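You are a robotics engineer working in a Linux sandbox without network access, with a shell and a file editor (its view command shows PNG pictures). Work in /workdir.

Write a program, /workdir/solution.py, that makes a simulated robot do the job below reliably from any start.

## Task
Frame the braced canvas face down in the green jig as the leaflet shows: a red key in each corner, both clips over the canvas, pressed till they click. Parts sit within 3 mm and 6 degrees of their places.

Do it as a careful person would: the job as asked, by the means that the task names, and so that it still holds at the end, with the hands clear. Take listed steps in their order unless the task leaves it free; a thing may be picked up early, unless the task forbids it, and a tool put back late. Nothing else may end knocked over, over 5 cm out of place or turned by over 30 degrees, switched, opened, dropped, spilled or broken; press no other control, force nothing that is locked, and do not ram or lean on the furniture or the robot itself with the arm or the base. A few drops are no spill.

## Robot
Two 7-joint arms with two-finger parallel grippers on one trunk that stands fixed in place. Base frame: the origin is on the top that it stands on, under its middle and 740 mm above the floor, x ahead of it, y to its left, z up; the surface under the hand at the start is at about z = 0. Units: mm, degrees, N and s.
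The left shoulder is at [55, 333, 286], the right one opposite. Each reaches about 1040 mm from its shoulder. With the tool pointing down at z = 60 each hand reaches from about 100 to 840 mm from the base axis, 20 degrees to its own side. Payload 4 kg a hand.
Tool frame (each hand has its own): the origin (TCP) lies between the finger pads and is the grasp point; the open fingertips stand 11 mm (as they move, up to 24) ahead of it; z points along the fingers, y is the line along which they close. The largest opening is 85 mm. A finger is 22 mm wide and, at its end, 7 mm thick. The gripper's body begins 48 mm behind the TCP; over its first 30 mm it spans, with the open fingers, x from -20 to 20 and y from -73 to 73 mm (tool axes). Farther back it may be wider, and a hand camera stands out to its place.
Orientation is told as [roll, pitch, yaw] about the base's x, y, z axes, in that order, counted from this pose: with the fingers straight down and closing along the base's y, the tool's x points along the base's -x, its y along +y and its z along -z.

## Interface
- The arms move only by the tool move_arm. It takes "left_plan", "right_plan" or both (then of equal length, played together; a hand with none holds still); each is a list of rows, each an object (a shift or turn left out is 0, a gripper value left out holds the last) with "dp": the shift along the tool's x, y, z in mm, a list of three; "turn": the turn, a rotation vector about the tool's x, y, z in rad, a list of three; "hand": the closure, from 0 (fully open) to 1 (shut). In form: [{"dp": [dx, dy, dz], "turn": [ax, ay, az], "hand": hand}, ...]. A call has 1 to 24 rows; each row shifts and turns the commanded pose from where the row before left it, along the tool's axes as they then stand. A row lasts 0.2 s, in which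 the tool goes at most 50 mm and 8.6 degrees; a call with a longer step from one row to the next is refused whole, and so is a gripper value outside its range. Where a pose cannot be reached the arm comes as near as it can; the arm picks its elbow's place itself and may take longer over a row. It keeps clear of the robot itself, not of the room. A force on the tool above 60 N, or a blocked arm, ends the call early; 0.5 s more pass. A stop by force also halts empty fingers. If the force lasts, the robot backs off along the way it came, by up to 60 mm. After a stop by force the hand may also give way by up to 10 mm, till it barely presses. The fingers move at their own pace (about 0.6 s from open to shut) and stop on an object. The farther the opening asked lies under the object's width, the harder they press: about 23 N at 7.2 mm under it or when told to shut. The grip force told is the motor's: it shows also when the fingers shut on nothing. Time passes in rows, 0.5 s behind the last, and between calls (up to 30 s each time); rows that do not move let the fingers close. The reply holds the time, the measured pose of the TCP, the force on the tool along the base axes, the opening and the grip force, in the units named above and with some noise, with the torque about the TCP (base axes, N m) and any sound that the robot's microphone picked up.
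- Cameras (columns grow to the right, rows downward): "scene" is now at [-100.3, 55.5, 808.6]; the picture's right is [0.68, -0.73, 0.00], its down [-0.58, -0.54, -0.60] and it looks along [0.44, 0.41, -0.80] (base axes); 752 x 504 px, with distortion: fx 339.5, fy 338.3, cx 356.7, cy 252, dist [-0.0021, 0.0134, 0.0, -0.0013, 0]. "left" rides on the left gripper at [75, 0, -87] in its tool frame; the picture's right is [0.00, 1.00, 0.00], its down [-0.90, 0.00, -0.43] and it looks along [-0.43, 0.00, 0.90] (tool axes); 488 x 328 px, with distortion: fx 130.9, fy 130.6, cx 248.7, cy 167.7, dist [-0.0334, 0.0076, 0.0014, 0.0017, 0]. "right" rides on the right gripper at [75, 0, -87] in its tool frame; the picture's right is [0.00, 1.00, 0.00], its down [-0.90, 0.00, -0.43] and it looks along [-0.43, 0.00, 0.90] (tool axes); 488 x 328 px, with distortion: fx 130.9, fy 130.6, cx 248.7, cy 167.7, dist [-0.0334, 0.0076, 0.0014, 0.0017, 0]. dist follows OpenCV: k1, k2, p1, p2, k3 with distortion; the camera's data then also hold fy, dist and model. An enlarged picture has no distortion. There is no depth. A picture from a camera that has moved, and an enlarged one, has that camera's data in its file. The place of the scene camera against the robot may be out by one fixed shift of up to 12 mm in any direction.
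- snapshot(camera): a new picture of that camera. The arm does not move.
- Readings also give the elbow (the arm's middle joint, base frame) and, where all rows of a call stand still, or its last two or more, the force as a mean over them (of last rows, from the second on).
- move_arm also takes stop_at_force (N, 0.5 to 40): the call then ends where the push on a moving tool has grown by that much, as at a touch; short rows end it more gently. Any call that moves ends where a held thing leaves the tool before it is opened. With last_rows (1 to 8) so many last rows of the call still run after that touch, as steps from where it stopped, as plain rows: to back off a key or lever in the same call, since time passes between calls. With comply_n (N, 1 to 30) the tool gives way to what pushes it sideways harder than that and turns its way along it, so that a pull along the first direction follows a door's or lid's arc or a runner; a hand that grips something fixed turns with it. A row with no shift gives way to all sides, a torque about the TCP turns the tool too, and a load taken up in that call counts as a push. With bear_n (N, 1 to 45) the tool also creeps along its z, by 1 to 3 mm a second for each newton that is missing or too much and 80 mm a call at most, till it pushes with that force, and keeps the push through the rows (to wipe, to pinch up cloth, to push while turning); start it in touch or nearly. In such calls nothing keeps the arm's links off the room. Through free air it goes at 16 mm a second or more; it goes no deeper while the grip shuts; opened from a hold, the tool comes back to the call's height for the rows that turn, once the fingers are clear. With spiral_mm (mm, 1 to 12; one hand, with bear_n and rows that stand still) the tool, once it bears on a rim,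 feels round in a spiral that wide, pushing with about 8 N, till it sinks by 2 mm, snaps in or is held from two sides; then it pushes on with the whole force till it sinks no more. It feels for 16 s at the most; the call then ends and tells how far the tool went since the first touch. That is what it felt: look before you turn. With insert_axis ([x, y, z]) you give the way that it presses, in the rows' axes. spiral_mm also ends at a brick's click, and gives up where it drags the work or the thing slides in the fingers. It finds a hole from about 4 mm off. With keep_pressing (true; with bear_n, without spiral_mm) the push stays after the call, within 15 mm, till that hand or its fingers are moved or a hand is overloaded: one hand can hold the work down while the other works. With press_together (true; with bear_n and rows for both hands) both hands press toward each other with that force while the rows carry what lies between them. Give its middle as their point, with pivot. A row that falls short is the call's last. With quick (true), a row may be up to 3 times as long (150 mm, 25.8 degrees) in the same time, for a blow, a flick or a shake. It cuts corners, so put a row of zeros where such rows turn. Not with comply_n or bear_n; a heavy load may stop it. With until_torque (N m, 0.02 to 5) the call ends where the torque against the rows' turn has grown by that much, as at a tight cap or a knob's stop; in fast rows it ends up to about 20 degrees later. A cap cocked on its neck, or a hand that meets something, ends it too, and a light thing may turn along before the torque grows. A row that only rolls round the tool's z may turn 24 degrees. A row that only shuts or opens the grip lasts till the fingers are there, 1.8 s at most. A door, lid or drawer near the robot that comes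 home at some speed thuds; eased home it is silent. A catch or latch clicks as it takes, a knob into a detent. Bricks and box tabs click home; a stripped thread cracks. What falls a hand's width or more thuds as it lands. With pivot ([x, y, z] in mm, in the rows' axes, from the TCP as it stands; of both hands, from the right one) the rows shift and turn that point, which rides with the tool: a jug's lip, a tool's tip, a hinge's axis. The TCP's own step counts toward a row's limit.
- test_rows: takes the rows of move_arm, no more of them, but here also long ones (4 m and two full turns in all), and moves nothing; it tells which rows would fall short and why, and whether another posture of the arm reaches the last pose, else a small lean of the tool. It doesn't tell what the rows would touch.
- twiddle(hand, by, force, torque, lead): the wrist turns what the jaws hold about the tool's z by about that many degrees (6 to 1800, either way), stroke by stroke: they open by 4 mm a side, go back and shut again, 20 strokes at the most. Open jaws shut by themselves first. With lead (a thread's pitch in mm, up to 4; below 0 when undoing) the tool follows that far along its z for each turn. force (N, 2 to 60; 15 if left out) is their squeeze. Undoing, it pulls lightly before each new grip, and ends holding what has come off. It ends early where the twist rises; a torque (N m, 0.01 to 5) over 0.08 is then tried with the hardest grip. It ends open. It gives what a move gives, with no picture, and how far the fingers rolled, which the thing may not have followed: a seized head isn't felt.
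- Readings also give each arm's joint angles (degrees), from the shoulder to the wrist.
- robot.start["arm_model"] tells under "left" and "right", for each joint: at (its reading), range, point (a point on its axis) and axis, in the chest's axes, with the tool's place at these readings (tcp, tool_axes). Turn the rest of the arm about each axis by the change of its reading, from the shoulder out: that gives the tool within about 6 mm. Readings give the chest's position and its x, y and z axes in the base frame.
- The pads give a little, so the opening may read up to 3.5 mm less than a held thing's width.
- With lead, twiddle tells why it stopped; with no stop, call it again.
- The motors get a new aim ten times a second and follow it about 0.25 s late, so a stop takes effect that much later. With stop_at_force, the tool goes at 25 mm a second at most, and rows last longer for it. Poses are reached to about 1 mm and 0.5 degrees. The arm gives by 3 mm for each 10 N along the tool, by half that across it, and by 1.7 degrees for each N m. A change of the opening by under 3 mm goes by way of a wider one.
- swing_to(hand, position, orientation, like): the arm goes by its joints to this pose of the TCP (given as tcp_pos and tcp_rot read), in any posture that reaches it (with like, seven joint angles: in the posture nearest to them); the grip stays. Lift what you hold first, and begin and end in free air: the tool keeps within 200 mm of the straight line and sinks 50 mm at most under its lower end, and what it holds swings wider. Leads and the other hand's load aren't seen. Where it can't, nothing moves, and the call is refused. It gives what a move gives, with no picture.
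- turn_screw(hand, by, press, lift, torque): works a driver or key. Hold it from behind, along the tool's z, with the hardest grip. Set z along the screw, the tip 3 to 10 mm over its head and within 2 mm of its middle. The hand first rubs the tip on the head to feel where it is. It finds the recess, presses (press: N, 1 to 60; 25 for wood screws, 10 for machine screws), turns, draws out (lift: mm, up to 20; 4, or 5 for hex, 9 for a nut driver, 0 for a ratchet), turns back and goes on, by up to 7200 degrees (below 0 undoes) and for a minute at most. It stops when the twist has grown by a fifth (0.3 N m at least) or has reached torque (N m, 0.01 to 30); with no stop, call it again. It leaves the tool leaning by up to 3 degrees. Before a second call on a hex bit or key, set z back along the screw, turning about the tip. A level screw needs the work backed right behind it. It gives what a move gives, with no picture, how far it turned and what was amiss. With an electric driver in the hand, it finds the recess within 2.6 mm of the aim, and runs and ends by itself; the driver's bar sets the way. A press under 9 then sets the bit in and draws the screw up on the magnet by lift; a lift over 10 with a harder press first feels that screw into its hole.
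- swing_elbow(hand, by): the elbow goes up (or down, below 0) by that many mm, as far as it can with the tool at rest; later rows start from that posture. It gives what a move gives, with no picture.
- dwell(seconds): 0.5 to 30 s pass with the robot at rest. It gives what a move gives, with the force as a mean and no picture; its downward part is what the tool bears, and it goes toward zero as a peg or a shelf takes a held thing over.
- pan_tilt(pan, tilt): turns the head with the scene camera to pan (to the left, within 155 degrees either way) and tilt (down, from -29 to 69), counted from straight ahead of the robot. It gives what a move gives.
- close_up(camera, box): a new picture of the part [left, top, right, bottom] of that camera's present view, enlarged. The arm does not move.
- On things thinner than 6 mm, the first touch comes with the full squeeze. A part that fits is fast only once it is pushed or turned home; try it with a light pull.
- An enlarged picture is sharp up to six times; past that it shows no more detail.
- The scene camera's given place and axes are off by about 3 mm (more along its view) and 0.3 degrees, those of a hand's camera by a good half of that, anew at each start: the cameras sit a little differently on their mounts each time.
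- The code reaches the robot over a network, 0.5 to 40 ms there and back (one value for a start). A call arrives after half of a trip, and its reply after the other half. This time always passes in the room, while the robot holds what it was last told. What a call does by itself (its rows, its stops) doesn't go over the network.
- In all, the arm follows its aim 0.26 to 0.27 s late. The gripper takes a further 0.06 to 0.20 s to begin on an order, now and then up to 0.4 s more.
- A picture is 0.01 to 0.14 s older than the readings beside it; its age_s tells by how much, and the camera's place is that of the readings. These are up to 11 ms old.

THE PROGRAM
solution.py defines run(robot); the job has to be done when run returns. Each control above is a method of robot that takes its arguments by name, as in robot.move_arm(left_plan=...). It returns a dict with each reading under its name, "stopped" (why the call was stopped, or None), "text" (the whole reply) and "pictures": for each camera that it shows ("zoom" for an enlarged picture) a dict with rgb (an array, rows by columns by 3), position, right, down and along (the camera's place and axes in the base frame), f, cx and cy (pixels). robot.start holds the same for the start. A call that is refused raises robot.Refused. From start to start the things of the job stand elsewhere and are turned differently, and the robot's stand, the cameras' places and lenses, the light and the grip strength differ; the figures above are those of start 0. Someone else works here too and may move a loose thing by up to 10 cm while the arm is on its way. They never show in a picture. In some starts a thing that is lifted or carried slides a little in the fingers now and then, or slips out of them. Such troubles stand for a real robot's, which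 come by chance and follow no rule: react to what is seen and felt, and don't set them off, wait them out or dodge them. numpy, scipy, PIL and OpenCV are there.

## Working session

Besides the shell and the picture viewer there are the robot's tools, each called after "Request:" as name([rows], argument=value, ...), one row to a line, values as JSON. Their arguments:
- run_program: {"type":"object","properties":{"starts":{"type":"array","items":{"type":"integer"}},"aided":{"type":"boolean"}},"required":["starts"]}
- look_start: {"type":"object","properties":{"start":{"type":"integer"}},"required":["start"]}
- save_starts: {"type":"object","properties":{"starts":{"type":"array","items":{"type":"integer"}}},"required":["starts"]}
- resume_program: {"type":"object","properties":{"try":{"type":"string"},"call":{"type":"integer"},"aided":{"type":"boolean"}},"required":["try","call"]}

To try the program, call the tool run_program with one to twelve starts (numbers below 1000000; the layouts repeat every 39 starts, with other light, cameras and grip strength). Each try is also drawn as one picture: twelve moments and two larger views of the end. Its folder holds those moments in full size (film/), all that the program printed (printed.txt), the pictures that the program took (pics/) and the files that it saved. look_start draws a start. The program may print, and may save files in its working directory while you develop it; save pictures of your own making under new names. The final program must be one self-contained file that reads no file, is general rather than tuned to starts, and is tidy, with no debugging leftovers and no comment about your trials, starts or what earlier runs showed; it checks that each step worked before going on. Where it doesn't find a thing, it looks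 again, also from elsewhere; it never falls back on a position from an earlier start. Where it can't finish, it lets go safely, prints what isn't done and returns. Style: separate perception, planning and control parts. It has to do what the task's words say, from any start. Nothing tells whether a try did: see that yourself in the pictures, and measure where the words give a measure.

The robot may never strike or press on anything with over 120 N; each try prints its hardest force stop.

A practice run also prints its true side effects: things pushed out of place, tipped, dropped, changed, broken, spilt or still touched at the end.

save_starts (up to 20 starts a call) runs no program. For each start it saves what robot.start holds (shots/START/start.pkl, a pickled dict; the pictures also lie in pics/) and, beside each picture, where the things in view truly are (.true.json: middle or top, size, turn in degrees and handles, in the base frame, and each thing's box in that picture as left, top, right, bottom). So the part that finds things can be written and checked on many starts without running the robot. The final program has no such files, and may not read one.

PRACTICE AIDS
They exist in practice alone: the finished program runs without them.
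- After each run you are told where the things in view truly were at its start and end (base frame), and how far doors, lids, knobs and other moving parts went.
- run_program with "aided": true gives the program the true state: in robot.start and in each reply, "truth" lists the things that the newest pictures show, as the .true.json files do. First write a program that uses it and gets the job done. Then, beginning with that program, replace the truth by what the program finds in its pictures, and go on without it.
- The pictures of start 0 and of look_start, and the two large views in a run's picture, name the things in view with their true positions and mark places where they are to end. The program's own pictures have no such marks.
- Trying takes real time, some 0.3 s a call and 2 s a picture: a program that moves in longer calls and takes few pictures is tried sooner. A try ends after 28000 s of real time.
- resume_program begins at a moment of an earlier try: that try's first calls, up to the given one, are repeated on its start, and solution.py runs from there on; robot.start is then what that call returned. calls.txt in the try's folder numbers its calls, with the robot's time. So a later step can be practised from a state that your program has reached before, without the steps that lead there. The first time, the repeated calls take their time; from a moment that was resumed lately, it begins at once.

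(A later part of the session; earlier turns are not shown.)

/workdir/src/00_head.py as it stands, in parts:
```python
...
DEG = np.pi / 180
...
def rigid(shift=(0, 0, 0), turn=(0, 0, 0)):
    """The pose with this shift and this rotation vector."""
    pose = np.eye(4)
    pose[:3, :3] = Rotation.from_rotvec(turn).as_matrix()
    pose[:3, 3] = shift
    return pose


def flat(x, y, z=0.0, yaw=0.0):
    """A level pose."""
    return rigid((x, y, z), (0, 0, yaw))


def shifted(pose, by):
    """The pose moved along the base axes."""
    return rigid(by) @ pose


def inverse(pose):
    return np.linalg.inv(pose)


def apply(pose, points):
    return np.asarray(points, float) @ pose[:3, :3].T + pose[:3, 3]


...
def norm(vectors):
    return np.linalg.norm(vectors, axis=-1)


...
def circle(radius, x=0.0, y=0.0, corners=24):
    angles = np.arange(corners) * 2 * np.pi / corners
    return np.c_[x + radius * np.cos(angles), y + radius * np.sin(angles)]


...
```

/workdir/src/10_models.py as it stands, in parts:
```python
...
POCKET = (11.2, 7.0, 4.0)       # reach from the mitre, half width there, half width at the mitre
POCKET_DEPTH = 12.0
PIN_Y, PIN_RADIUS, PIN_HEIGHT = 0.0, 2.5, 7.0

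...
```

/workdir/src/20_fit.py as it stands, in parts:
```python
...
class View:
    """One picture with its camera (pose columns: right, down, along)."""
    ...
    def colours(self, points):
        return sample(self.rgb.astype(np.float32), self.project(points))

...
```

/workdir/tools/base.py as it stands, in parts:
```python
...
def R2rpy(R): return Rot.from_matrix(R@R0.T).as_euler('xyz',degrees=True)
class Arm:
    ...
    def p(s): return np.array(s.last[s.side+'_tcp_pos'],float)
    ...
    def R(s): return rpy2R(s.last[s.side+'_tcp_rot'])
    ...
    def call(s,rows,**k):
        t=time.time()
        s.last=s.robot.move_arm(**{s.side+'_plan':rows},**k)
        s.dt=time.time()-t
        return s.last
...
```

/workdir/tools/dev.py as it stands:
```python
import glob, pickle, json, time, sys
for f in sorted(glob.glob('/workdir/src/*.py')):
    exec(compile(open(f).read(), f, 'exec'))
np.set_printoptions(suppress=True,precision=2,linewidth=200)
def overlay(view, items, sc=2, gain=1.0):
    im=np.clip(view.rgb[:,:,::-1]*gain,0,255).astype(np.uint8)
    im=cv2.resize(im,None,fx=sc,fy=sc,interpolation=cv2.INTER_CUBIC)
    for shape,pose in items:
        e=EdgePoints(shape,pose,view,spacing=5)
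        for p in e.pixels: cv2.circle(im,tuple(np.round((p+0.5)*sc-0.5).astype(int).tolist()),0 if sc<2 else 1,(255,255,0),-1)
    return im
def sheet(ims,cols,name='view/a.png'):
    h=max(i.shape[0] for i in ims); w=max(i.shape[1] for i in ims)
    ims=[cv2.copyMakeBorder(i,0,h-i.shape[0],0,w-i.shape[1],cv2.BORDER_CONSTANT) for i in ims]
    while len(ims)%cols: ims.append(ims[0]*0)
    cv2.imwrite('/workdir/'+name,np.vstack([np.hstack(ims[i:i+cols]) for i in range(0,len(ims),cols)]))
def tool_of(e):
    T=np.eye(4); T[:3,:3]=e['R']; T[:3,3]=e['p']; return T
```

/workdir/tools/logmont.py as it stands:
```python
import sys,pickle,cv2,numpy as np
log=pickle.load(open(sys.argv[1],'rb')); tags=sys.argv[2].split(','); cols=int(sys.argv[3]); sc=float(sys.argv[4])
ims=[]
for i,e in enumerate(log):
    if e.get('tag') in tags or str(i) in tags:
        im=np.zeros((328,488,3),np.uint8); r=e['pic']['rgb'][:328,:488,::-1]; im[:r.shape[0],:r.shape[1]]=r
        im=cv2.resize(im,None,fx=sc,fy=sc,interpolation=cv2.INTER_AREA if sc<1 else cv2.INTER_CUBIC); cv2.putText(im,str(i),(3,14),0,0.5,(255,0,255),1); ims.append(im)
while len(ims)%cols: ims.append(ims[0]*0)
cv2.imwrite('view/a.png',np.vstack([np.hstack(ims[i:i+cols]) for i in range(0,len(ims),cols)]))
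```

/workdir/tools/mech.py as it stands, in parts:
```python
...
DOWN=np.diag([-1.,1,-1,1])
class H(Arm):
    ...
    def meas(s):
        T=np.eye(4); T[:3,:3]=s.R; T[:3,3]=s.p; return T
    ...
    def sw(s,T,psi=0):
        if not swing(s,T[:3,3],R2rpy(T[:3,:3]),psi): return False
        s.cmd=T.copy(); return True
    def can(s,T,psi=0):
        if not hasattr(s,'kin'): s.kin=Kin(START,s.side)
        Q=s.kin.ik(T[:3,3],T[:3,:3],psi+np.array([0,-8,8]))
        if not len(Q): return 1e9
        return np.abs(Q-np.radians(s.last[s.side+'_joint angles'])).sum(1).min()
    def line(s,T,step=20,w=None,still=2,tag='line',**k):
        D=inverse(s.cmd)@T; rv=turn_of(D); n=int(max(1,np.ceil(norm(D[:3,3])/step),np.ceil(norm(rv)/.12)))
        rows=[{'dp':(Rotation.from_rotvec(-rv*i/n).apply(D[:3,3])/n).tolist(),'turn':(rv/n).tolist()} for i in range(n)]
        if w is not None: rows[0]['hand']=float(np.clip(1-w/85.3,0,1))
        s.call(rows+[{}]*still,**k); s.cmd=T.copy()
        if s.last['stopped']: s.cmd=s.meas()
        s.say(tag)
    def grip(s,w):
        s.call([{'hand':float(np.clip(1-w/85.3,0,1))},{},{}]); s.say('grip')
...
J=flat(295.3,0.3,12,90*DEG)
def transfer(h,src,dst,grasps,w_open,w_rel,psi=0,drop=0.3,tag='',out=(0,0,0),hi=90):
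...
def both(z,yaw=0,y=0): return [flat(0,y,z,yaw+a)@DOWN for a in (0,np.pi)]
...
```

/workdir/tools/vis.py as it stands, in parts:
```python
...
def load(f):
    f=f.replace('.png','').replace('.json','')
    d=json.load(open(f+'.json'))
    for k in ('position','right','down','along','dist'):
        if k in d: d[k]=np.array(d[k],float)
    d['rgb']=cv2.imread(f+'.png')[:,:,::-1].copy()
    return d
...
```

```bash
cd /workdir; grep -v '^zoom' runs/010_start3/printed.txt | cut -c1-175 | head -58;  python - <<'E'
import pickle
log=pickle.load(open('runs/010_start3/log.pkl','rb'))
print([(i,e['tag']) for i,e in enumerate(log)])
E
python tools/logmont.py runs/010_start3/log.pkl 0,2,3,4,5,6,9,10,11 3 0.8
```

```text
grip t 127.2 [349.7, -420.1, 299.9] [0.0, -0.2, -59.9] cmd [ 349.7 -420.3  300. ] F [-0.01, -0.11, -0.05] w 56.2 g 0.1  []
swing [ 273.5 -234.5  123. ] [   0.    0. -172.] -> [273.3, -234.3, 122.5] [0.0, -0.1, -171.9] dq [ 1.4  0.1  1.5  0.  -0.6 -0.   0.7] q [25.2, 9.7, 1.6, 139.0, -0.6, 31.4, -1
down t 137.4 [273.8, -234.2, 45.8] [0.0, -0.1, -171.9] cmd [ 273.5 -234.5   45. ] F [0.13, 0.14, -0.15] w 56.2 g 0.0  []
down t 139.6 [274.6, -235.0, 33.6] [0.0, -0.1, -171.9] cmd [ 273.5 -234.5   33. ] F [-0.33, -0.12, 0.02] w 56.2 g 0.1  []
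grip t 141.2 [274.6, -235.0, 33.6] [0.0, -0.1, -171.9] cmd [ 273.5 -234.5   33. ] F [-0.07, -0.07, 0.25] w 33.8 g 43.3  []
up t 143.1 [274.4, -234.9, 122.5] [0.0, -0.1, -171.9] cmd [ 273.5 -234.5  123. ] F [-0.38, -0.15, -0.42] w 33.8 g 43.9  []
swing [ 295.3 -106.6  135. ] [0. 0. 0.] -> [295.2, -106.4, 134.6] [0.0, 0.1, 0.0] dq [ 0.4 -0.1  0.6  0.  -0.4 -0.1  0.4] q [25.3, 19.1, -22.4, 122.7, 11.1, 40.0, 124.8] t 151
near t 153.5 [294.0, -108.3, 69.5] [0.0, 0.1, -0.1] cmd [ 295.3 -107.2   70. ] F [0.34, -0.3, -1.22] w 33.8 g 43.3  []
lower t 157.1 [295.1, -107.9, 45.7] [0.0, 0.0, -0.1] cmd [ 295.3 -107.2   45.3] F [-0.19, -0.31, 0.06] w 33.8 g 43.9  []
in t 158.2 [295.3, -106.6, 45.6] [0.0, 0.0, 0.0] cmd [ 295.3 -106.6   45.3] F [-0.13, 0.07, -0.09] w 33.8 g 43.6  []
grip t 159.8 [294.2, -106.7, 45.6] [0.0, 0.0, 0.0] cmd [ 295.3 -106.6   45.3] F [0.02, 0.11, -0.07] w 47.7 g 0.0  []
away t 161.7 [293.3, -107.5, 135.9] [0.0, 0.0, 0.0] cmd [ 295.3 -106.6  135.3] F [-0.3, 0.11, 0.54] w 47.7 g 0.1  []
dwell t 163.2 [293.3, -107.5, 136.0] [0.0, 0.0, 0.0] cmd [ 295.3 -106.6  135.3] F [-0.05, 0.06, -0.17] w 47.7 g 0.1  []
dwell t 164.8 [293.3, -107.5, 136.0] [0.0, 0.0, 0.0] cmd [ 295.3 -106.6  135.3] F [0.02, 0.19, -0.01] w 47.7 g 0.0  []
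dwell t 166.3 [293.3, -107.4, 136.0] [0.0, 0.0, 0.0] cmd [ 295.3 -106.6  135.3] F [0.1, 0.13, -0.11] w 47.7 g 0.0  []
swing [ 350. -420.  300.] [  0.   0. -60.] -> [350.3, -419.8, 300.2] [0.1, -0.2, -59.8] dq [ 2.5 -0.1  2.5  0.2  0.  -0.1  0.1] q [-14.8, 0.5, 2.6, 107.5, 0.0, 71.9, 137.6] t 
grip t 170.2 [380.0, 330.0, 299.5] [0.0, -0.3, -30.1] cmd [380.  330.  299.5] F [-0.2, 0.1, 0.08] w 40.2 g 0.2  []
swing [266. 489. 123.] [  0.   0. -44.] -> [266.3, 489.5, 123.2] [-0.2, -0.1, -43.9] dq [ 1.6 -1.6  3.1 -0.3 -2.3 -1.7  2.7] q [-170.0, -23.9, -113.0, 133.2, 146.2, -42.4, 125
down t 176.8 [266.9, 487.6, 46.8] [-0.2, -0.1, -43.9] cmd [266. 489.  45.] F [0.47, -0.21, -0.4] w 40.2 g 0.1  []
down t 178.5 [266.3, 488.7, 34.5] [-0.2, -0.1, -43.9] cmd [266. 489.  33.] F [0.16, -0.14, -0.08] w 40.2 g 0.0  []
grip t 180.0 [266.1, 488.4, 35.8] [-0.3, -0.1, -43.9] cmd [266. 489.  33.] F [-0.12, -0.62, 2.65] w 22.0 g 43.6  []
up t 182.0 [266.2, 488.1, 124.3] [-0.2, -0.1, -43.9] cmd [266. 489. 123.] F [-0.04, 0.05, 0.89] w 20.9 g 43.6  []
swing [213.8 107.3 142. ] [  0.   0. -45.] -> [213.7, 107.1, 142.1] [0.2, 0.1, -44.8] dq [ 2.3 -2.1  3.8 -0.2 -2.5 -1.6  2.6] q [-73.0, -23.3, -108.9, 129.9, 149.3, -46.6, 29.
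near t 190.2 [215.9, 108.1, 78.1] [0.1, 0.0, -44.8] cmd [213.8 107.3  77. ] F [0.2, -0.48, -0.4] w 20.9 g 44.0  []
lower t 191.9 [215.2, 107.9, 71.5] [0.1, 0.0, -44.8] cmd [215.2 107.9  71.5] F [-0.3, 0.5, 2.4] w 20.9 g 43.8 stopped in row 6 (left hand): the force on the tool changed  []
grip t 193.3 [214.2, 107.9, 71.5] [0.1, 0.0, -44.8] cmd [215.2 107.9  71.5] F [0.06, 0.05, 0.07] w 32.4 g 0.0  []
away t 195.2 [213.8, 107.2, 162.9] [0.1, 0.0, -44.8] cmd [215.2 107.9 161.5] F [0.03, 0.26, 0.7] w 32.4 g 0.1  []
grip t 196.8 [213.8, 107.2, 162.8] [0.1, 0.0, -44.8] cmd [215.2 107.9 161.5] F [-0.07, 0.03, -0.12] w 0.0 g 32.9  []
over t 198.7 [212.7, 106.6, 73.8] [0.1, 0.0, -44.8] cmd [213.8 107.3  72.3] F [0.17, -0.54, -0.57] w 0.0 g 31.9  []
press 8 t 200.5 [212.7, 107.0, 69.6] [0.1, 0.1, -44.8] cmd [213.8 107.3  66.3] F [-0.58, 1.61, 11.41] w 0.0 g 32.5  []
press 6 t 201.8 [212.8, 106.8, 69.3] [0.1, 0.2, -44.8] cmd [213.8 107.3  64.3] F [-1.35, 3.38, 16.76] w 0.0 g 31.7  []
press 4 t 203.2 [213.0, 106.7, 69.1] [0.1, 0.3, -44.8] cmd [213.8 107.3  62.3] F [-2.32, 3.78, 23.3] w 0.0 g 33.8  []
press 3 t 204.5 [213.1, 106.7, 69.0] [0.2, 0.2, -44.7] cmd [213.8 107.3  61.3] F [-1.58, 4.39, 26.94] w 0.0 g 33.9  []
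press 2 t 205.8 [213.3, 106.7, 68.9] [0.0, 0.2, -44.8] cmd [213.8 107.3  60.3] F [-3.22, 2.26, 29.77] w 0.0 g 33.8  []
press 1 t 207.2 [213.5, 106.6, 68.8] [-0.1, 0.2, -44.8] cmd [213.8 107.3  59.3] F [-3.41, 2.33, 33.27] w 0.0 g 34.0  []
away t 208.9 [213.8, 107.8, 126.2] [0.1, 0.0, -44.8] cmd [213.8 107.3 128.3] F [-0.06, 0.11, 0.6] w 0.0 g 31.8  []
grip t 210.5 [213.8, 107.8, 126.1] [0.1, 0.0, -44.8] cmd [213.8 107.3 128.3] F [0.18, 0.01, 0.44] w 39.9 g 0.2  []
swing [297. 408. 123.] [  0.   0. -25.] -> [296.9, 407.9, 122.9] [-0.1, -0.3, -25.1] dq [ 1.9 -1.5  3.5  0.  -2.7 -1.4  3.5] q [-148.2, -23.1, -110.3, 135.2, 145.8, -41.6, 88.
down t 216.1 [296.3, 408.2, 45.1] [-0.1, -0.2, -25.2] cmd [297. 408.  45.] F [0.14, 0.13, -0.73] w 39.9 g 0.1  []
down t 217.9 [295.8, 408.2, 33.0] [0.0, -0.2, -25.2] cmd [297. 408.  33.] F [-0.02, 0.05, -0.15] w 39.9 g 0.0  []
grip t 219.2 [295.8, 408.2, 33.0] [0.0, -0.2, -25.2] cmd [297. 408.  33.] F [-0.35, 0.11, -0.12] w 21.8 g 44.3  []
up t 221.2 [297.4, 408.2, 122.9] [0.0, -0.1, -25.2] cmd [297. 408. 123.] F [-0.16, -0.23, 0.74] w 21.8 g 44.1  []
swing [376.8 107.2 142. ] [ 0.  0. 45.] -> [376.7, 106.8, 142.0] [-0.1, 0.2, 44.8] dq [ 4.5 -2.7  7.6 -0.1 -5.3 -2.5  5.5] q [-110.3, -32.2, -125.5, 110.7, 147.3, -54.0, -43.9
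near t 230.8 [376.4, 109.3, 77.4] [-0.1, 0.2, 44.8] cmd [376.8 107.2  77. ] F [-0.02, -0.21, -0.85] w 21.8 g 43.5  []
lower t 233.6 [376.6, 107.5, 60.7] [-0.1, 0.2, 44.8] cmd [376.8 107.2  59.5] F [-0.23, -0.48, -0.15] w 21.8 g 43.3  []
grip t 234.9 [376.6, 107.5, 60.6] [-0.1, 0.2, 44.8] cmd [376.8 107.2  59.5] F [-0.09, 0.04, -0.02] w 31.7 g 0.2  []
away t 236.9 [375.8, 107.6, 151.1] [0.1, -0.1, 44.9] cmd [376.8 107.2 149.5] F [0.01, 0.26, 0.21] w 31.7 g 0.1  []
grip t 238.4 [375.8, 107.6, 151.1] [0.1, -0.1, 44.9] cmd [376.8 107.2 149.5] F [-0.04, -0.16, -0.07] w 0.1 g 34.9  []
over t 240.2 [378.4, 106.5, 74.1] [0.1, -0.1, 44.9] cmd [376.8 107.2  72.3] F [-0.12, 0.08, -0.28] w 0.1 g 35.2  []
press 8 t 241.9 [377.7, 106.0, 66.7] [0.1, -0.1, 44.9] cmd [376.8 107.2  66.3] F [0.28, -0.18, 0.0] w 0.1 g 35.2  []
press 6 t 243.2 [377.8, 106.5, 64.0] [0.1, -0.1, 44.9] cmd [376.8 107.2  64.3] F [0.36, -0.12, 0.05] w 0.1 g 35.1  []
press 4 t 244.6 [377.9, 107.2, 62.8] [0.1, -0.1, 44.9] cmd [376.8 107.2  62.3] F [-0.23, -0.01, 0.0] w 0.1 g 34.8  []
press 3 t 245.9 [376.9, 106.9, 61.0] [0.1, -0.1, 44.8] cmd [376.8 107.2  61.3] F [-0.17, 0.05, -0.04] w 0.1 g 35.4  []
press 2 t 247.3 [376.7, 106.8, 59.7] [0.1, -0.1, 44.8] cmd [376.8 107.2  60.3] F [-0.22, -0.22, 0.02] w 0.1 g 35.6  []
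press 1 t 248.6 [377.9, 107.0, 59.1] [0.1, -0.1, 44.9] cmd [376.8 107.2  59.3] F [-0.23, 0.39, 0.12] w 0.1 g 35.2  []
press 0 t 250.0 [377.9, 107.0, 59.1] [0.1, -0.1, 44.8] cmd [376.8 107.2  58.3] F [0.02, -0.22, 0.06] w 0.1 g 35.2  []
press -1 t 251.3 [378.0, 107.1, 58.0] [0.1, -0.1, 44.9] cmd [376.8 107.2  57.3] F [0.33, -0.22, 0.02] w 0.1 g 35.0  []
press -2 t 252.7 [378.1, 107.0, 57.9] [0.0, -0.1, 44.9] cmd [376.8 107.2  56.3] F [0.22, 0.81, 4.64] w 0.1 g 35.6  []
[(0, 'key held'), (1, 'key above'), (2, 'key near'), (3, 'key set'), (4, 'key after'), (5, 'key pressed'), (6, 'key held'), (7, 'key above'), (8, 'key near'), (9, 'key set'), (10, 'key after'), (11, 'key pressed'), (12, 'short held'), (13, 'short above'), (14, 'short near'), (15, 'short set'), (16, 'short after')]
```

View /workdir/view/a.png

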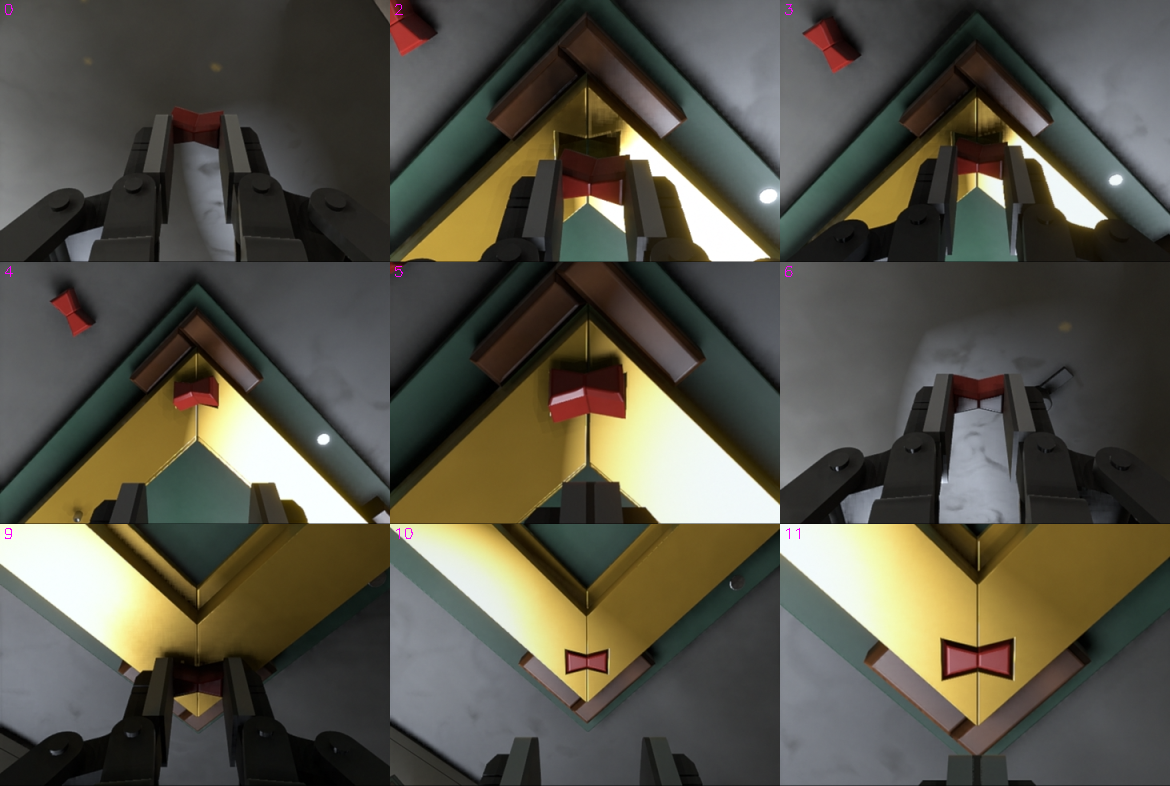

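```bash
cd /workdir; cat > /tmp/t1.py <<'E'
exec(open('/workdir/tools/dev.py').read())
log=pickle.load(open('runs/008_start3/log.pkl','rb'))
M=flat(300.2,279.8,0,0)
ims=[]
for i,e in enumerate(log):
    if e['tag']=='long' and abs(e['P'][0]-300)<1:
        v=View(e['pic'])
        for z in (22,29):
            g=np.arange(-20,20,0.2); X,Y=np.meshgrid(g,-g)
            im=v.colours(apply(M,np.stack([X,Y,X*0+z],-1)))[...,::-1].astype(np.uint8).copy()
            for k in range(-20,20,5):
                cv2.line(im,(0,100-5*k),(6,100-5*k),(255,0,255)); cv2.circle(im,(100,100-5*k),0,(255,0,255))
            ims.append(im)
sheet(ims[0::2]+ims[1::2],len(ims)//2)
E
python /tmp/t1.py
```

```text
(no output)
```

View /workdir/view/a.png

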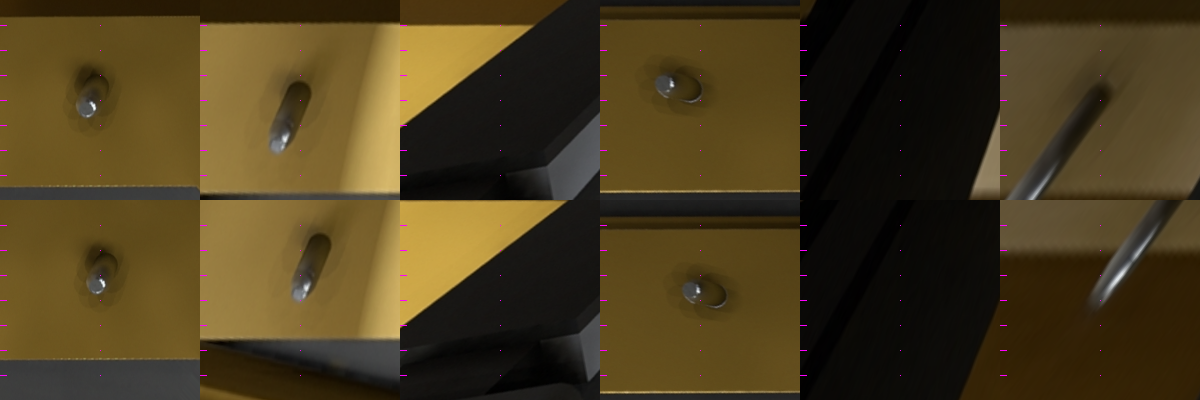

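```bash
cd /workdir; sed -i 's/PIN_Y, PIN_RADIUS, PIN_HEIGHT = 0.0/PIN_Y, PIN_RADIUS, PIN_HEIGHT = 3.0/; s/POCKET_DEPTH = 12.0/POCKET_DEPTH = 15.5/' src/10_models.py; tail -1 runs/010_start3/calls.txt
cat > tools/mech_run.py <<'E'
def trim(h,T,n=3):
    for i in range(n):
        e=T[:3,3]-h.p
        if norm(e)<.35: break
        h.line(shifted(h.cmd,e),still=1,tag='  trim %s'%e.round(1))
def run(robot):
    L=H(robot,'left'); R=H(robot,'right')
    src=flat(380.6,423.8,0,19.9*DEG); dst=J@flat(0,81.5,0,np.pi)@flat(0,3,22)
    L.sw(flat(380,330,300,-30*DEG)@DOWN,-15)
    transfer(R,flat(326.5,-420.1,0,9.3*DEG),J@flat(0,0,7),both(28.5,np.pi/2),40,34,tag='canvas',drop=-1)
    R.sw(flat(350,-420,300,-60*DEG)@DOWN)
    h=L; hi=90; psi=-15
    G=min(both(28,np.pi/2),key=lambda g:h.can(shifted(src@g,[0,0,hi]),psi)+h.can(shifted(dst@g,[0,0,hi]),psi))
    h.grip(40); h.sw(shifted(src@G,[0,0,hi]),psi); h.z(src[:3,3],6,'clip'); h.line(shifted(src@G,[0,0,12]),tag='down'); h.line(src@G,step=3,stop_at_force=5); trim(h,src@G)
    h.z(src[:3,3]+[0,0,8],6,'clip'); h.grip(0); h.z(src[:3,3]+[0,0,8],6,'clip'); h.line(shifted(src@G,[0,0,hi]),tag='up'); h.z((h.cmd@inverse(G))[:3,3]+[0,0,8],6,'held')
    h.sw(shifted(dst@G,[0,0,hi]),psi); h.z(dst[:3,3],6,'pin')
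    h.line(shifted(dst@G,[0,0,25])); h.z(dst[:3,3],6,'pin')
    h.line(shifted(dst@G,[0,0,10]),step=4); trim(h,shifted(dst@G,[0,0,10])); h.z(dst[:3,3],6,'pin')
    for i in range(22):
        h.line(shifted(h.cmd,[0,0,-1]),step=1,still=2,tag='press')
        if h.last['left_mean force'][2]>32: break
    h.z(dst[:3,3],6,'pin')
    h.line(shifted(h.meas(),[0,0,0]),tag='relax'); h.grip(34); h.line(shifted(h.cmd,[0,0,60]),tag='away'); h.z(dst[:3,3],6,'after')
    pickle.dump(L.log+R.log,open('log.pkl','wb'))
E
cat src/00_head.py src/10_models.py tools/base.py tools/kin.py tools/mech.py tools/mech_run.py > solution.py; python -c "import solution"
```

```text
149 261.3 s close_up
```

Request:
resume_program(try="010_start3", call=149)

```text
start 3: the program ran to its end; ended at 351 s after 67 calls; force stops 0; side effects: none; picture: runs/011_start3/film.png
truly, at the start (base frame, mm): long frame moulding middle [302.0, 198.0, 15.0], turned -14.0 degrees; butterfly key middle [266.0, 489.0, 8.0], turned 46.0 degrees; short frame moulding middle [380.0, -176.0, 11.0], turned -178.0 degrees; long frame moulding middle [300.0, 283.0, 15.0], turned 0.0 degrees; butterfly key middle [135.0, 87.0, 8.0], turned 164.0 degrees; short frame moulding middle [321.0, -249.0, 11.0], turned -174.0 degrees; butterfly key middle [297.0, 408.0, 8.0], turned 65.0 degrees; braced canvas middle [326.0, -420.0, 8.0], turned 9.0 degrees; canvas clip middle [135.0, 341.0, 8.0], turned -154.0 degrees; canvas clip middle [377.0, 434.0, 8.0], turned 20.0 degrees; picture frame leaflet middle [605.0, -46.0, 133.0], turned -88.0 degrees
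truly, at the end (base frame, mm): long frame moulding middle [374.0, 1.0, 27.0], turned 90.0 degrees; butterfly key middle [264.0, 488.0, 8.0], turned 47.0 degrees; short frame moulding middle [296.0, 104.0, 23.0], turned 180.0 degrees; long frame moulding middle [219.0, 0.0, 27.0], turned -90.0 degrees; butterfly key middle [135.0, 87.0, 8.0], turned 164.0 degrees; short frame moulding middle [296.0, -105.0, 23.0], turned 0.0 degrees; butterfly key middle [378.0, 108.0, 26.0], turned 136.0 degrees; braced canvas middle [297.0, 0.0, 26.0], turned 90.0 degrees; canvas clip middle [135.0, 341.0, 8.0], turned -154.0 degrees; canvas clip middle [230.0, 0.0, 42.0], turned -90.0 degrees; grooved post middle [264.0, -669.0, 79.0], turned 180.0 degrees; square pot rim middle [230.0, -563.0, 9.0], turned -90.0 degrees; grooved post middle [206.0, -669.0, 79.0], turned 180.0 degrees; picture frame leaflet middle [605.0, -46.0, 133.0], turned -88.0 degrees; grooved post middle [264.0, -727.0, 79.0], turned 180.0 degrees; grooved post middle [206.0, -727.0, 79.0], turned 180.0 degrees
cmd [217.1   0.8  66.5] F [-0.88, -0.15, -0.18] w 15.8 g 43.7  []
press t 330.1 [217.3, 1.0, 65.0] [0.0, 0.0, -179.9] cmd [217.1   0.8  65.5] F [-0.46, -0.78, -0.09] w 15.8 g 44.1  []
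press t 331.3 [217.1, 0.9, 63.9] [0.0, 0.0, -179.9] cmd [217.1   0.8  64.5] F [-0.34, -0.22, -0.43] w 15.8 g 43.7  []
press t 332.4 [217.1, 0.9, 63.9] [0.0, 0.0, -179.9] cmd [217.1   0.8  63.5] F [-0.29, -0.33, -0.12] w 15.8 g 43.8  []
press t 333.6 [217.3, 0.4, 62.5] [0.0, -0.1, -179.9] cmd [217.1   0.8  62.5] F [-1.69, -0.18, 0.86] w 15.8 g 44.3  ['heard: snap']
press t 334.7 [217.5, 0.5, 62.5] [0.1, -0.1, -179.9] cmd [217.1   0.8  61.5] F [-2.12, -0.32, 1.21] w 15.8 g 43.3  []
press t 335.9 [217.4, 0.5, 62.3] [0.1, 0.0, -179.9] cmd [217.1   0.8  60.5] F [-1.97, 0.62, 5.16] w 15.8 g 43.5  []
press t 337.0 [217.4, 0.4, 62.3] [0.1, 0.1, -179.8] cmd [217.1   0.8  59.5] F [-1.55, 2.13, 9.96] w 15.8 g 44.0  []
press t 338.1 [217.4, 0.4, 62.3] [0.2, 0.1, -179.8] cmd [217.1   0.8  58.5] F [-1.24, 0.9, 12.06] w 15.8 g 43.4  []
press t 339.3 [217.5, 0.4, 62.3] [0.2, 0.0, -179.9] cmd [217.1   0.8  57.5] F [-2.79, 0.93, 15.08] w 15.8 g 43.9  []
press t 340.4 [217.6, 0.4, 62.3] [0.2, 0.0, -179.9] cmd [217.1   0.8  56.5] F [-3.01, 0.74, 15.5] w 15.8 g 44.2  []
press t 341.6 [217.7, 0.5, 62.3] [0.3, 0.0, -179.9] cmd [217.1   0.8  55.5] F [-3.29, -0.49, 17.47] w 15.8 g 43.9  []
press t 342.7 [217.8, 0.5, 62.3] [0.3, 0.0, -179.9] cmd [217.1   0.8  54.5] F [-3.68, -0.29, 19.73] w 15.8 g 43.5  []
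press t 343.9 [218.0, 0.3, 62.2] [0.3, -0.1, -179.9] cmd [217.1   0.8  53.5] F [-4.13, 1.86, 23.03] w 15.8 g 43.3  []
press t 345.0 [218.1, 0.2, 62.2] [0.3, -0.1, -179.9] cmd [217.1   0.8  52.5] F [-3.99, 1.76, 22.6] w 15.8 g 43.7  []
press t 346.2 [218.2, 0.1, 62.1] [0.3, 0.0, -179.9] cmd [217.1   0.8  51.5] F [-3.19, 3.93, 27.67] w 15.8 g 43.7  []
press t 347.3 [218.2, 0.2, 60.9] [0.3, 0.0, -179.9] cmd [217.1   0.8  50.5] F [-2.97, 3.86, 27.11] w 15.8 g 44.2  []
zoom [216.8   0.3  34. ] 6 real 1.0 5.94 times; it has an f, cx and cy of its own
relax t 348.5 [218.3, 0.3, 61.0] [0.4, 0.0, -179.9] cmd [2.182e+02 2.000e-01 6.090e+01] F [-1.68, -1.64, 3.45] w 15.8 g 44.4  []
grip t 349.8 [218.1, 1.0, 60.1] [0.4, 0.0, -179.9] cmd [2.182e+02 2.000e-01 6.090e+01] F [-0.47, -0.38, 0.48] w 33.9 g 0.0  []
away t 351.3 [218.1, 0.8, 122.3] [0.4, 0.1, -179.9] cmd [2.182e+02 2.000e-01 1.209e+02] F [-0.1, 0.13, 0.7] w 33.9 g 0.2  []
zoom [216.8   0.3  34. ] 6 real 0.9 5.95 times; it has an f, cx and cy of its own
```

```bash
cd /workdir; grep -v '^zoom' runs/011_start3/printed.txt | cut -c1-175 | head -36;  python - <<'E'
import pickle
log=pickle.load(open('runs/011_start3/log.pkl','rb'))
print([(i,e['tag']) for i,e in enumerate(log)])
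E
python tools/logmont.py runs/011_start3/log.pkl 0,1,3,5,6,8,9,11,12 3 0.8; ls runs/011_start3 runs/011_start3/film
```

```text
swing [380. 330. 300.] [  0.   0. -30.] -> [379.8, 329.8, 299.8] [0.0, -0.2, -30.2] dq [ 5.8 -1.5  7.6  0.1 -2.  -0.2  2.5] q [-121.5, -9.1, -109.3, 103.8, 170.9, -73.2, 44.7]
grip t 268.9 [349.8, -420.1, 300.1] [0.1, -0.1, -59.9] cmd [ 349.8 -420.1  300.1] F [0.15, 0.01, 0.08] w 40.0 g 0.1  []
swing [ 326.5 -420.1  118.5] [  0.    0.  -80.7] -> [326.6, -420.6, 118.5] [-0.2, 0.1, -80.6] dq [ 0.8  0.2  1.1 -0.1 -0.5  0.3  0.7] q [-18.1, 15.4, 1.1, 131.7, -0.5, 33.2, 1
down t 273.4 [326.8, -419.1, 43.1] [-0.2, 0.1, -80.5] cmd [ 326.5 -420.1   40.5] F [0.0, -0.11, -0.23] w 40.0 g 0.1  []
down t 275.1 [326.6, -419.9, 29.2] [-0.2, 0.1, -80.5] cmd [ 326.5 -420.1   28.5] F [-0.16, 0.02, -0.13] w 40.0 g 0.1  []
grip t 276.6 [326.7, -419.9, 29.2] [-0.2, 0.1, -80.5] cmd [ 326.5 -420.1   28.5] F [0.15, -0.21, 0.22] w 17.9 g 43.7  []
up t 278.6 [325.8, -419.3, 118.0] [-0.2, 0.1, -80.5] cmd [ 326.5 -420.1  118.5] F [-0.12, 0.05, -0.2] w 17.9 g 44.0  []
swing [295.3   0.3 137.5] [ 0.  0. -0.] -> [295.3, -0.1, 137.4] [0.1, 0.0, -0.3] dq [-0.7 -0.1 -0.8  0.2  0.3 -0.1 -0.6] q [53.7, 25.3, -0.8, 109.0, 0.3, 45.7, 125.1] t 282.6 
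near t 284.3 [295.1, 1.5, 72.5] [0.1, 0.1, 0.2] cmd [295.3   0.3  72.5] F [0.28, 0.36, -0.72] w 17.9 g 43.9  []
lower t 287.9 [296.2, 0.1, 47.6] [0.0, 0.1, 0.2] cmd [295.3   0.3  46.5] F [-0.13, 0.07, 0.49] w 17.9 g 44.2  []
grip t 289.4 [296.2, 0.1, 47.6] [0.0, 0.1, 0.2] cmd [295.3   0.3  46.5] F [-0.29, -0.05, -0.09] w 34.0 g 0.0  []
away t 291.4 [296.0, -0.6, 137.7] [0.0, 0.1, 0.2] cmd [295.3   0.3 136.5] F [-0.07, -0.23, 0.56] w 34.0 g 0.1  []
swing [ 350. -420.  300.] [  0.   0. -60.] -> [349.5, -420.4, 300.2] [0.3, 0.1, -59.8] dq [ 8.8 -0.3  9.3  0.4 -0.3 -0.   0.7] q [-8.5, 0.3, 9.4, 107.7, -0.3, 72.0, 138.2] t 2
grip t 296.8 [379.8, 329.7, 299.8] [0.1, -0.2, -30.2] cmd [380. 330. 300.] F [0.03, -0.15, 0.02] w 40.0 g 0.1  []
swing [380.6 423.8 118. ] [  0.    0.  -70.1] -> [380.4, 423.7, 118.0] [0.1, 0.2, -70.1] dq [ 0.9 -0.2  0.9  0.1 -0.4 -0.   0.3] q [-161.5, -28.0, -128.5, 122.0, 148.4, -44.1,
down t 303.3 [381.6, 423.3, 42.0] [0.1, 0.2, -70.1] cmd [380.6 423.8  40. ] F [0.31, 0.07, -0.5] w 40.0 g 0.2  []
line t 305.3 [380.8, 424.3, 28.6] [0.1, 0.2, -70.1] cmd [380.6 423.8  28. ] F [0.19, 0.25, -0.17] w 40.0 g 0.1  []
  trim [-0.2 -0.5 -0.6] t 306.2 [379.9, 424.2, 28.8] [0.2, 0.2, -70.1] cmd [380.4 423.3  27.4] F [-0.4, -0.2, 0.5] w 40.0 g 0.1  []
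  trim [ 0.7 -0.4 -0.8] t 307.1 [381.2, 423.4, 26.5] [0.1, 0.2, -70.1] cmd [381.1 422.9  26.6] F [-1.0, -1.0, 0.7] w 40.0 g 0.1  []
  trim [-0.6  0.4  1.5] t 308.1 [380.1, 422.9, 28.5] [0.2, 0.2, -70.1] cmd [380.5 423.3  28.1] F [-0.2, -0.8, -0.8] w 40.0 g 0.0  []
grip t 309.6 [380.2, 422.9, 28.5] [0.2, 0.2, -70.1] cmd [380.5 423.3  28.1] F [0.37, -0.27, 0.05] w 15.8 g 44.1  []
up t 311.6 [380.7, 423.3, 120.5] [-0.1, 0.1, -70.1] cmd [380.6 423.8 118. ] F [0.04, -0.52, 0.46] w 15.8 g 44.0  []
swing [216.8   0.3 152. ] [  0.   0. 180.] -> [216.2, 0.1, 151.8] [0.0, 0.0, -180.0] dq [ 2.  -1.1  3.1 -0.  -1.9 -0.9  1.8] q [-79.4, -28.1, -125.7, 113.8, 151.3, -52.6, 148.
line t 317.5 [217.4, 0.7, 86.9] [0.0, 0.0, -179.9] cmd [216.8   0.3  87. ] F [0.24, -0.42, -0.37] w 15.8 g 44.1  []
line t 319.3 [216.8, -0.5, 71.4] [0.0, 0.0, -179.9] cmd [216.8   0.3  72. ] F [-0.13, -0.15, -0.45] w 15.8 g 43.7  []
  trim [0.  0.8 0.6] t 320.2 [216.5, 0.8, 71.4] [0.0, 0.0, -179.9] cmd [216.8   1.1  72.6] F [-0.2, 0.6, -0.4] w 15.8 g 43.9  []
  trim [ 0.3 -0.5  0.6] t 321.2 [216.8, 0.1, 72.7] [0.0, 0.0, -179.9] cmd [217.1   0.6  73.2] F [-0.3, 0.0, 0.3] w 15.8 g 43.8  []
  trim [ 0.   0.2 -0.7] t 322.1 [216.8, 0.2, 72.7] [0.0, 0.0, -179.9] cmd [217.1   0.8  72.5] F [0.0, 0.6, -0.8] w 15.8 g 43.6  []
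press t 323.3 [216.7, 0.3, 71.7] [0.0, 0.0, -179.9] cmd [217.1   0.8  71.5] F [0.16, 0.35, -0.04] w 15.8 g 43.6  []
press t 324.4 [216.7, -0.0, 69.3] [0.0, 0.0, -179.9] cmd [217.1   0.8  70.5] F [-0.29, -0.13, 0.1] w 15.8 g 43.5  []
press t 325.6 [216.4, 0.9, 69.4] [0.0, 0.0, -179.9] cmd [217.1   0.8  69.5] F [-0.15, -0.19, -0.01] w 15.8 g 43.9  []
press t 326.7 [216.6, 0.7, 68.2] [0.0, 0.0, -179.9] cmd [217.1   0.8  68.5] F [-0.37, 0.08, 0.39] w 15.8 g 44.1  []
press t 327.9 [216.5, 0.7, 67.0] [0.0, -0.1, -179.9] cmd [217.1   0.8  67.5] F [-0.47, 0.01, 0.41] w 15.8 g 44.0  []
press t 329.0 [217.1, 0.9, 66.0] [0.0, -0.1, -179.9] cmd [217.1   0.8  66.5] F [-0.88, -0.15, -0.18] w 15.8 g 43.7  []
press t 330.1 [217.3, 1.0, 65.0] [0.0, 0.0, -179.9] cmd [217.1   0.8  65.5] F [-0.46, -0.78, -0.09] w 15.8 g 44.1  []
press t 331.3 [217.1, 0.9, 63.9] [0.0, 0.0, -179.9] cmd [217.1   0.8  64.5] F [-0.34, -0.22, -0.43] w 15.8 g 43.7  []
[(0, 'clip'), (1, 'clip'), (2, 'clip'), (3, 'held'), (4, 'pin'), (5, 'pin'), (6, 'pin'), (7, 'pin'), (8, 'after'), (9, 'canvas held'), (10, 'canvas above'), (11, 'canvas near'), (12, 'canvas set'), (13, 'canvas after')]
runs/011_start3:
calls.txt
film
film.png
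log.pkl
pics
printed.txt
solution.py

runs/011_start3/film:
00_123s.png
01_143s.png
02_152s.png
03_169s.png
04_188s.png
05_200s.png
06_230s.png
07_243s.png
08_272s.png
09_303s.png
10_319s.png
11_351s.png
```

View /workdir/view/a.png

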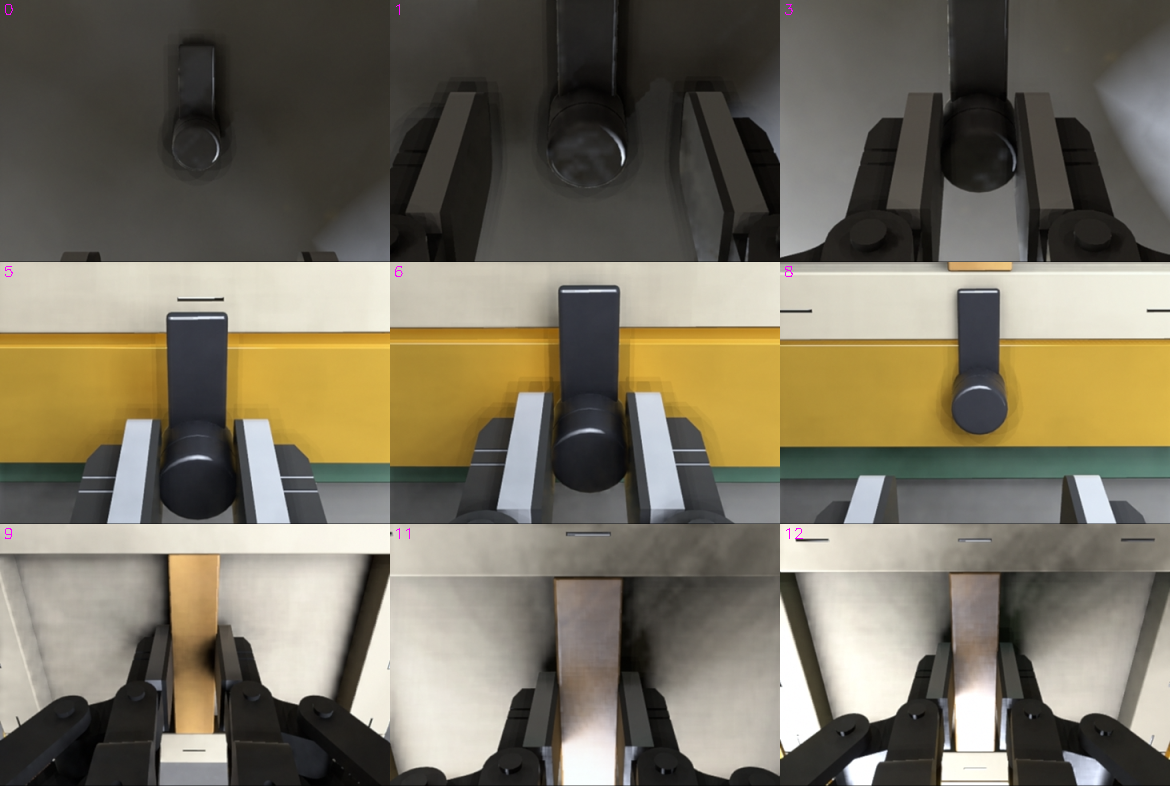

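```bash
cd /workdir; cat > tools/mech_run.py <<'E'
def run(robot):
    L=H(robot,'left'); R=H(robot,'right'); h=L
    P=np.array([377.8,107.7,34])
    edge=np.array([11,0,24.2])
    T=flat(0,0,0,45*DEG)@DOWN@rigid(turn=(0,-25*DEG,0))
    low=min([T[:3,:3]@(edge*[s,1,1]) for s in (1,-1)],key=lambda p:p[2])
    T=shifted(T,P-low)
    h.line(shifted(T,[0,0,60])); h.line(shifted(T,[0,0,6]),step=10)
    for dz in (3,1,0,-1,-2,-3,-5,-7,-9,-11,-13):
        h.line(shifted(T,[0,0,dz]),step=2,still=2,tag='press %d tip z %.1f'%(dz,0)); print('     tip',(h.p+h.R@T[:3,:3].T@low).round(1))
        if h.last['left_mean force'][2]>30: break
    h.z(P,6,'press'); h.line(shifted(T,[0,0,60])); h.z(P,6,'press')
    T0=h.cmd.copy()
    for i in range(16):
        h.line(shifted(h.cmd,[0.3 if i<10 else -0.3,0,0]),still=0,tag='x'); print('   e',(h.p-h.cmd[:3,3]).round(1))
    for i in range(6):
        h.call([{}]); print('still e',(h.p-h.cmd[:3,3]).round(1))
    rng=np.random.default_rng(0)
    for i in range(6):
        T=shifted(T0,rng.uniform(-3,3,3)); t=h.last['time']
        h.last=robot.swing_to(hand='left',position=T[:3,3].tolist(),orientation=R2rpy(T[:3,:3]).tolist(),like=h.last['left_joint angles']); h.cmd=T
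        print('swing e',(h.p-h.cmd[:3,3]).round(1),h.last['time']-t,h.last['left_joint angles'])
        h.line(shifted(h.cmd,[0,0,-6]),step=1,still=0,stop_at_force=10,tag='d'); print('   e',(h.p-h.cmd[:3,3]).round(1))
    pickle.dump(L.log+R.log,open('log.pkl','wb'))
E
cat src/00_head.py src/10_models.py tools/base.py tools/kin.py tools/mech.py tools/mech_run.py > solution.py; python -c "import solution"
```

```text
(no output)
```

Request:
resume_program(try="010_start3", call=149)

```text
start 3: the program ran to its end; ended at 314 s after 50 calls; force stops 0; side effects: none; picture: runs/012_start3/film.png
truly, at the start (base frame, mm): long frame moulding middle [302.0, 198.0, 15.0], turned -14.0 degrees; butterfly key middle [266.0, 489.0, 8.0], turned 46.0 degrees; short frame moulding middle [380.0, -176.0, 11.0], turned -178.0 degrees; long frame moulding middle [300.0, 283.0, 15.0], turned 0.0 degrees; butterfly key middle [135.0, 87.0, 8.0], turned 164.0 degrees; short frame moulding middle [321.0, -249.0, 11.0], turned -174.0 degrees; butterfly key middle [297.0, 408.0, 8.0], turned 65.0 degrees; braced canvas middle [326.0, -420.0, 8.0], turned 9.0 degrees; canvas clip middle [135.0, 341.0, 8.0], turned -154.0 degrees; canvas clip middle [377.0, 434.0, 8.0], turned 20.0 degrees; picture frame leaflet middle [605.0, -46.0, 133.0], turned -88.0 degrees
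truly, at the end (base frame, mm): long frame moulding middle [374.0, 1.0, 27.0], turned 90.0 degrees; butterfly key middle [264.0, 488.0, 8.0], turned 47.0 degrees; short frame moulding middle [296.0, 104.0, 23.0], turned -180.0 degrees; butterfly key middle [60.0, 405.0, 8.0], turned 47.0 degrees; long frame moulding middle [216.0, 1.0, 27.0], turned -90.0 degrees; butterfly key middle [135.0, 87.0, 8.0], turned 164.0 degrees; short frame moulding middle [294.0, -103.0, 23.0], turned 0.0 degrees; butterfly key middle [377.0, 108.0, 26.0], turned 135.0 degrees; braced canvas middle [326.0, -420.0, 8.0], turned 9.0 degrees; canvas clip middle [135.0, 341.0, 8.0], turned -154.0 degrees; canvas clip middle [377.0, 434.0, 8.0], turned 20.0 degrees; picture frame leaflet middle [605.0, -46.0, 133.0], turned -88.0 degrees; grooved post middle [264.0, -669.0, 79.0], turned 180.0 degrees; square pot rim middle [230.0, -563.0, 9.0], turned -90.0 degrees; grooved post middle [206.0, -669.0, 79.0], turned 180.0 degrees; grooved post middle [264.0, -727.0, 79.0], turned 180.0 degrees
 cmd [380.3 107.5 120.6] F [-1.0, -0.3, 0.1] w 0.0 g 35.4  []
   e [-1.3 -0.5 -0.7]
x t 288.3 [379.0, 107.0, 119.9] [0.1, -25.1, 44.7] cmd [380.6 107.5 120.6] F [0.1, 0.3, 0.5] w 0.0 g 36.0  []
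   e [-1.6 -0.5 -0.7]
x t 289.0 [379.0, 107.0, 119.9] [0.1, -25.1, 44.7] cmd [380.3 107.5 120.6] F [0.0, -0.2, 0.3] w 0.0 g 34.6  []
   e [-1.3 -0.5 -0.7]
x t 289.8 [378.3, 106.9, 119.7] [0.1, -25.1, 44.7] cmd [380.  107.5 120.6] F [-0.5, 0.1, -0.2] w 0.0 g 35.1  []
   e [-1.7 -0.6 -0.9]
x t 290.5 [377.7, 107.8, 119.8] [0.1, -25.1, 44.7] cmd [379.7 107.5 120.6] F [0.4, 0.6, 0.5] w 0.0 g 35.5  []
   e [-2.   0.3 -0.8]
x t 291.3 [377.7, 107.8, 119.8] [0.1, -25.1, 44.7] cmd [379.4 107.5 120.6] F [0.5, 0.4, 0.2] w 0.0 g 35.5  []
   e [-1.7  0.3 -0.8]
x t 292.0 [378.2, 106.8, 119.7] [0.1, -25.1, 44.7] cmd [379.1 107.5 120.6] F [0.0, 0.4, -0.1] w 0.0 g 35.1  []
   e [-0.9 -0.7 -0.9]
x t 292.7 [377.2, 106.6, 119.9] [0.1, -25.1, 44.7] cmd [378.8 107.5 120.6] F [0.1, 0.7, 0.1] w 0.0 g 35.0  []
   e [-1.6 -0.9 -0.7]
still e [-1.6 -0.8 -0.7]
still e [-1.6 -0.8 -0.7]
still e [-1.6 -0.8 -0.7]
still e [-1.6 -0.8 -0.7]
still e [-1.6 -0.8 -0.7]
still e [-1.6 -0.8 -0.7]
swing e [-0.1 -0.2  0.4] 1.0 [-84.0, -49.6, -108.5, 113.5, 149.0, -45.1, -58.1]
d t 300.1 [378.1, 106.1, 110.7] [0.1, -25.1, 44.7] cmd [378.4 106.1 111.8] F [-0.6, 0.4, 0.1] w 0.0 g 35.7  []
   e [-0.3 -0.  -1.1]
swing e [-0.2  0.3  0.1] 1.0 [-82.1, -51.2, -104.4, 114.2, 145.6, -47.2, -54.3]
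d t 302.8 [374.4, 110.3, 118.0] [0.1, -25.1, 44.7] cmd [374.7 109.4 117.1] F [0.3, -1.1, 0.1] w 0.0 g 35.7  []
   e [-0.3  0.9  0.9]
swing e [ 0.   0.1 -0.3] 0.8999999999999773 [-82.0, -53.7, -102.2, 113.8, 142.0, -48.9, -50.8]
d t 305.6 [377.6, 109.0, 114.2] [0.1, -25.1, 44.7] cmd [378.3 108.9 114.8] F [0.3, -0.3, 0.0] w 0.0 g 34.9  []
   e [-0.7  0.1 -0.6]
swing e [-0.2 -0.2  0.2] 0.8999999999999773 [-81.9, -55.9, -100.2, 113.8, 138.9, -50.3, -47.9]
d t 308.4 [380.7, 109.8, 110.9] [0.1, -25.1, 44.7] cmd [380.2 109.4 111.6] F [0.4, 0.4, 0.8] w 0.0 g 35.3  []
   e [ 0.5  0.4 -0.7]
swing e [-0.7 -0.4  0.1] 0.9000000000000341 [-81.5, -55.3, -100.4, 113.0, 140.3, -50.9, -49.5]
d t 311.0 [380.9, 103.8, 115.4] [0.1, -25.1, 44.7] cmd [379.8 104.7 116. ] F [-0.6, 0.2, -0.5] w 0.0 g 35.7  []
   e [ 1.1 -0.9 -0.6]
swing e [-0.4  0.3 -0.3] 0.8999999999999773 [-81.1, -55.1, -100.2, 114.3, 139.9, -50.0, -48.7]
d t 313.6 [375.6, 110.0, 114.5] [0.1, -25.1, 44.7] cmd [375.7 109.7 114.8] F [-0.2, 0.0, 0.0] w 0.0 g 35.4  []
   e [-0.1  0.3 -0.3]
```

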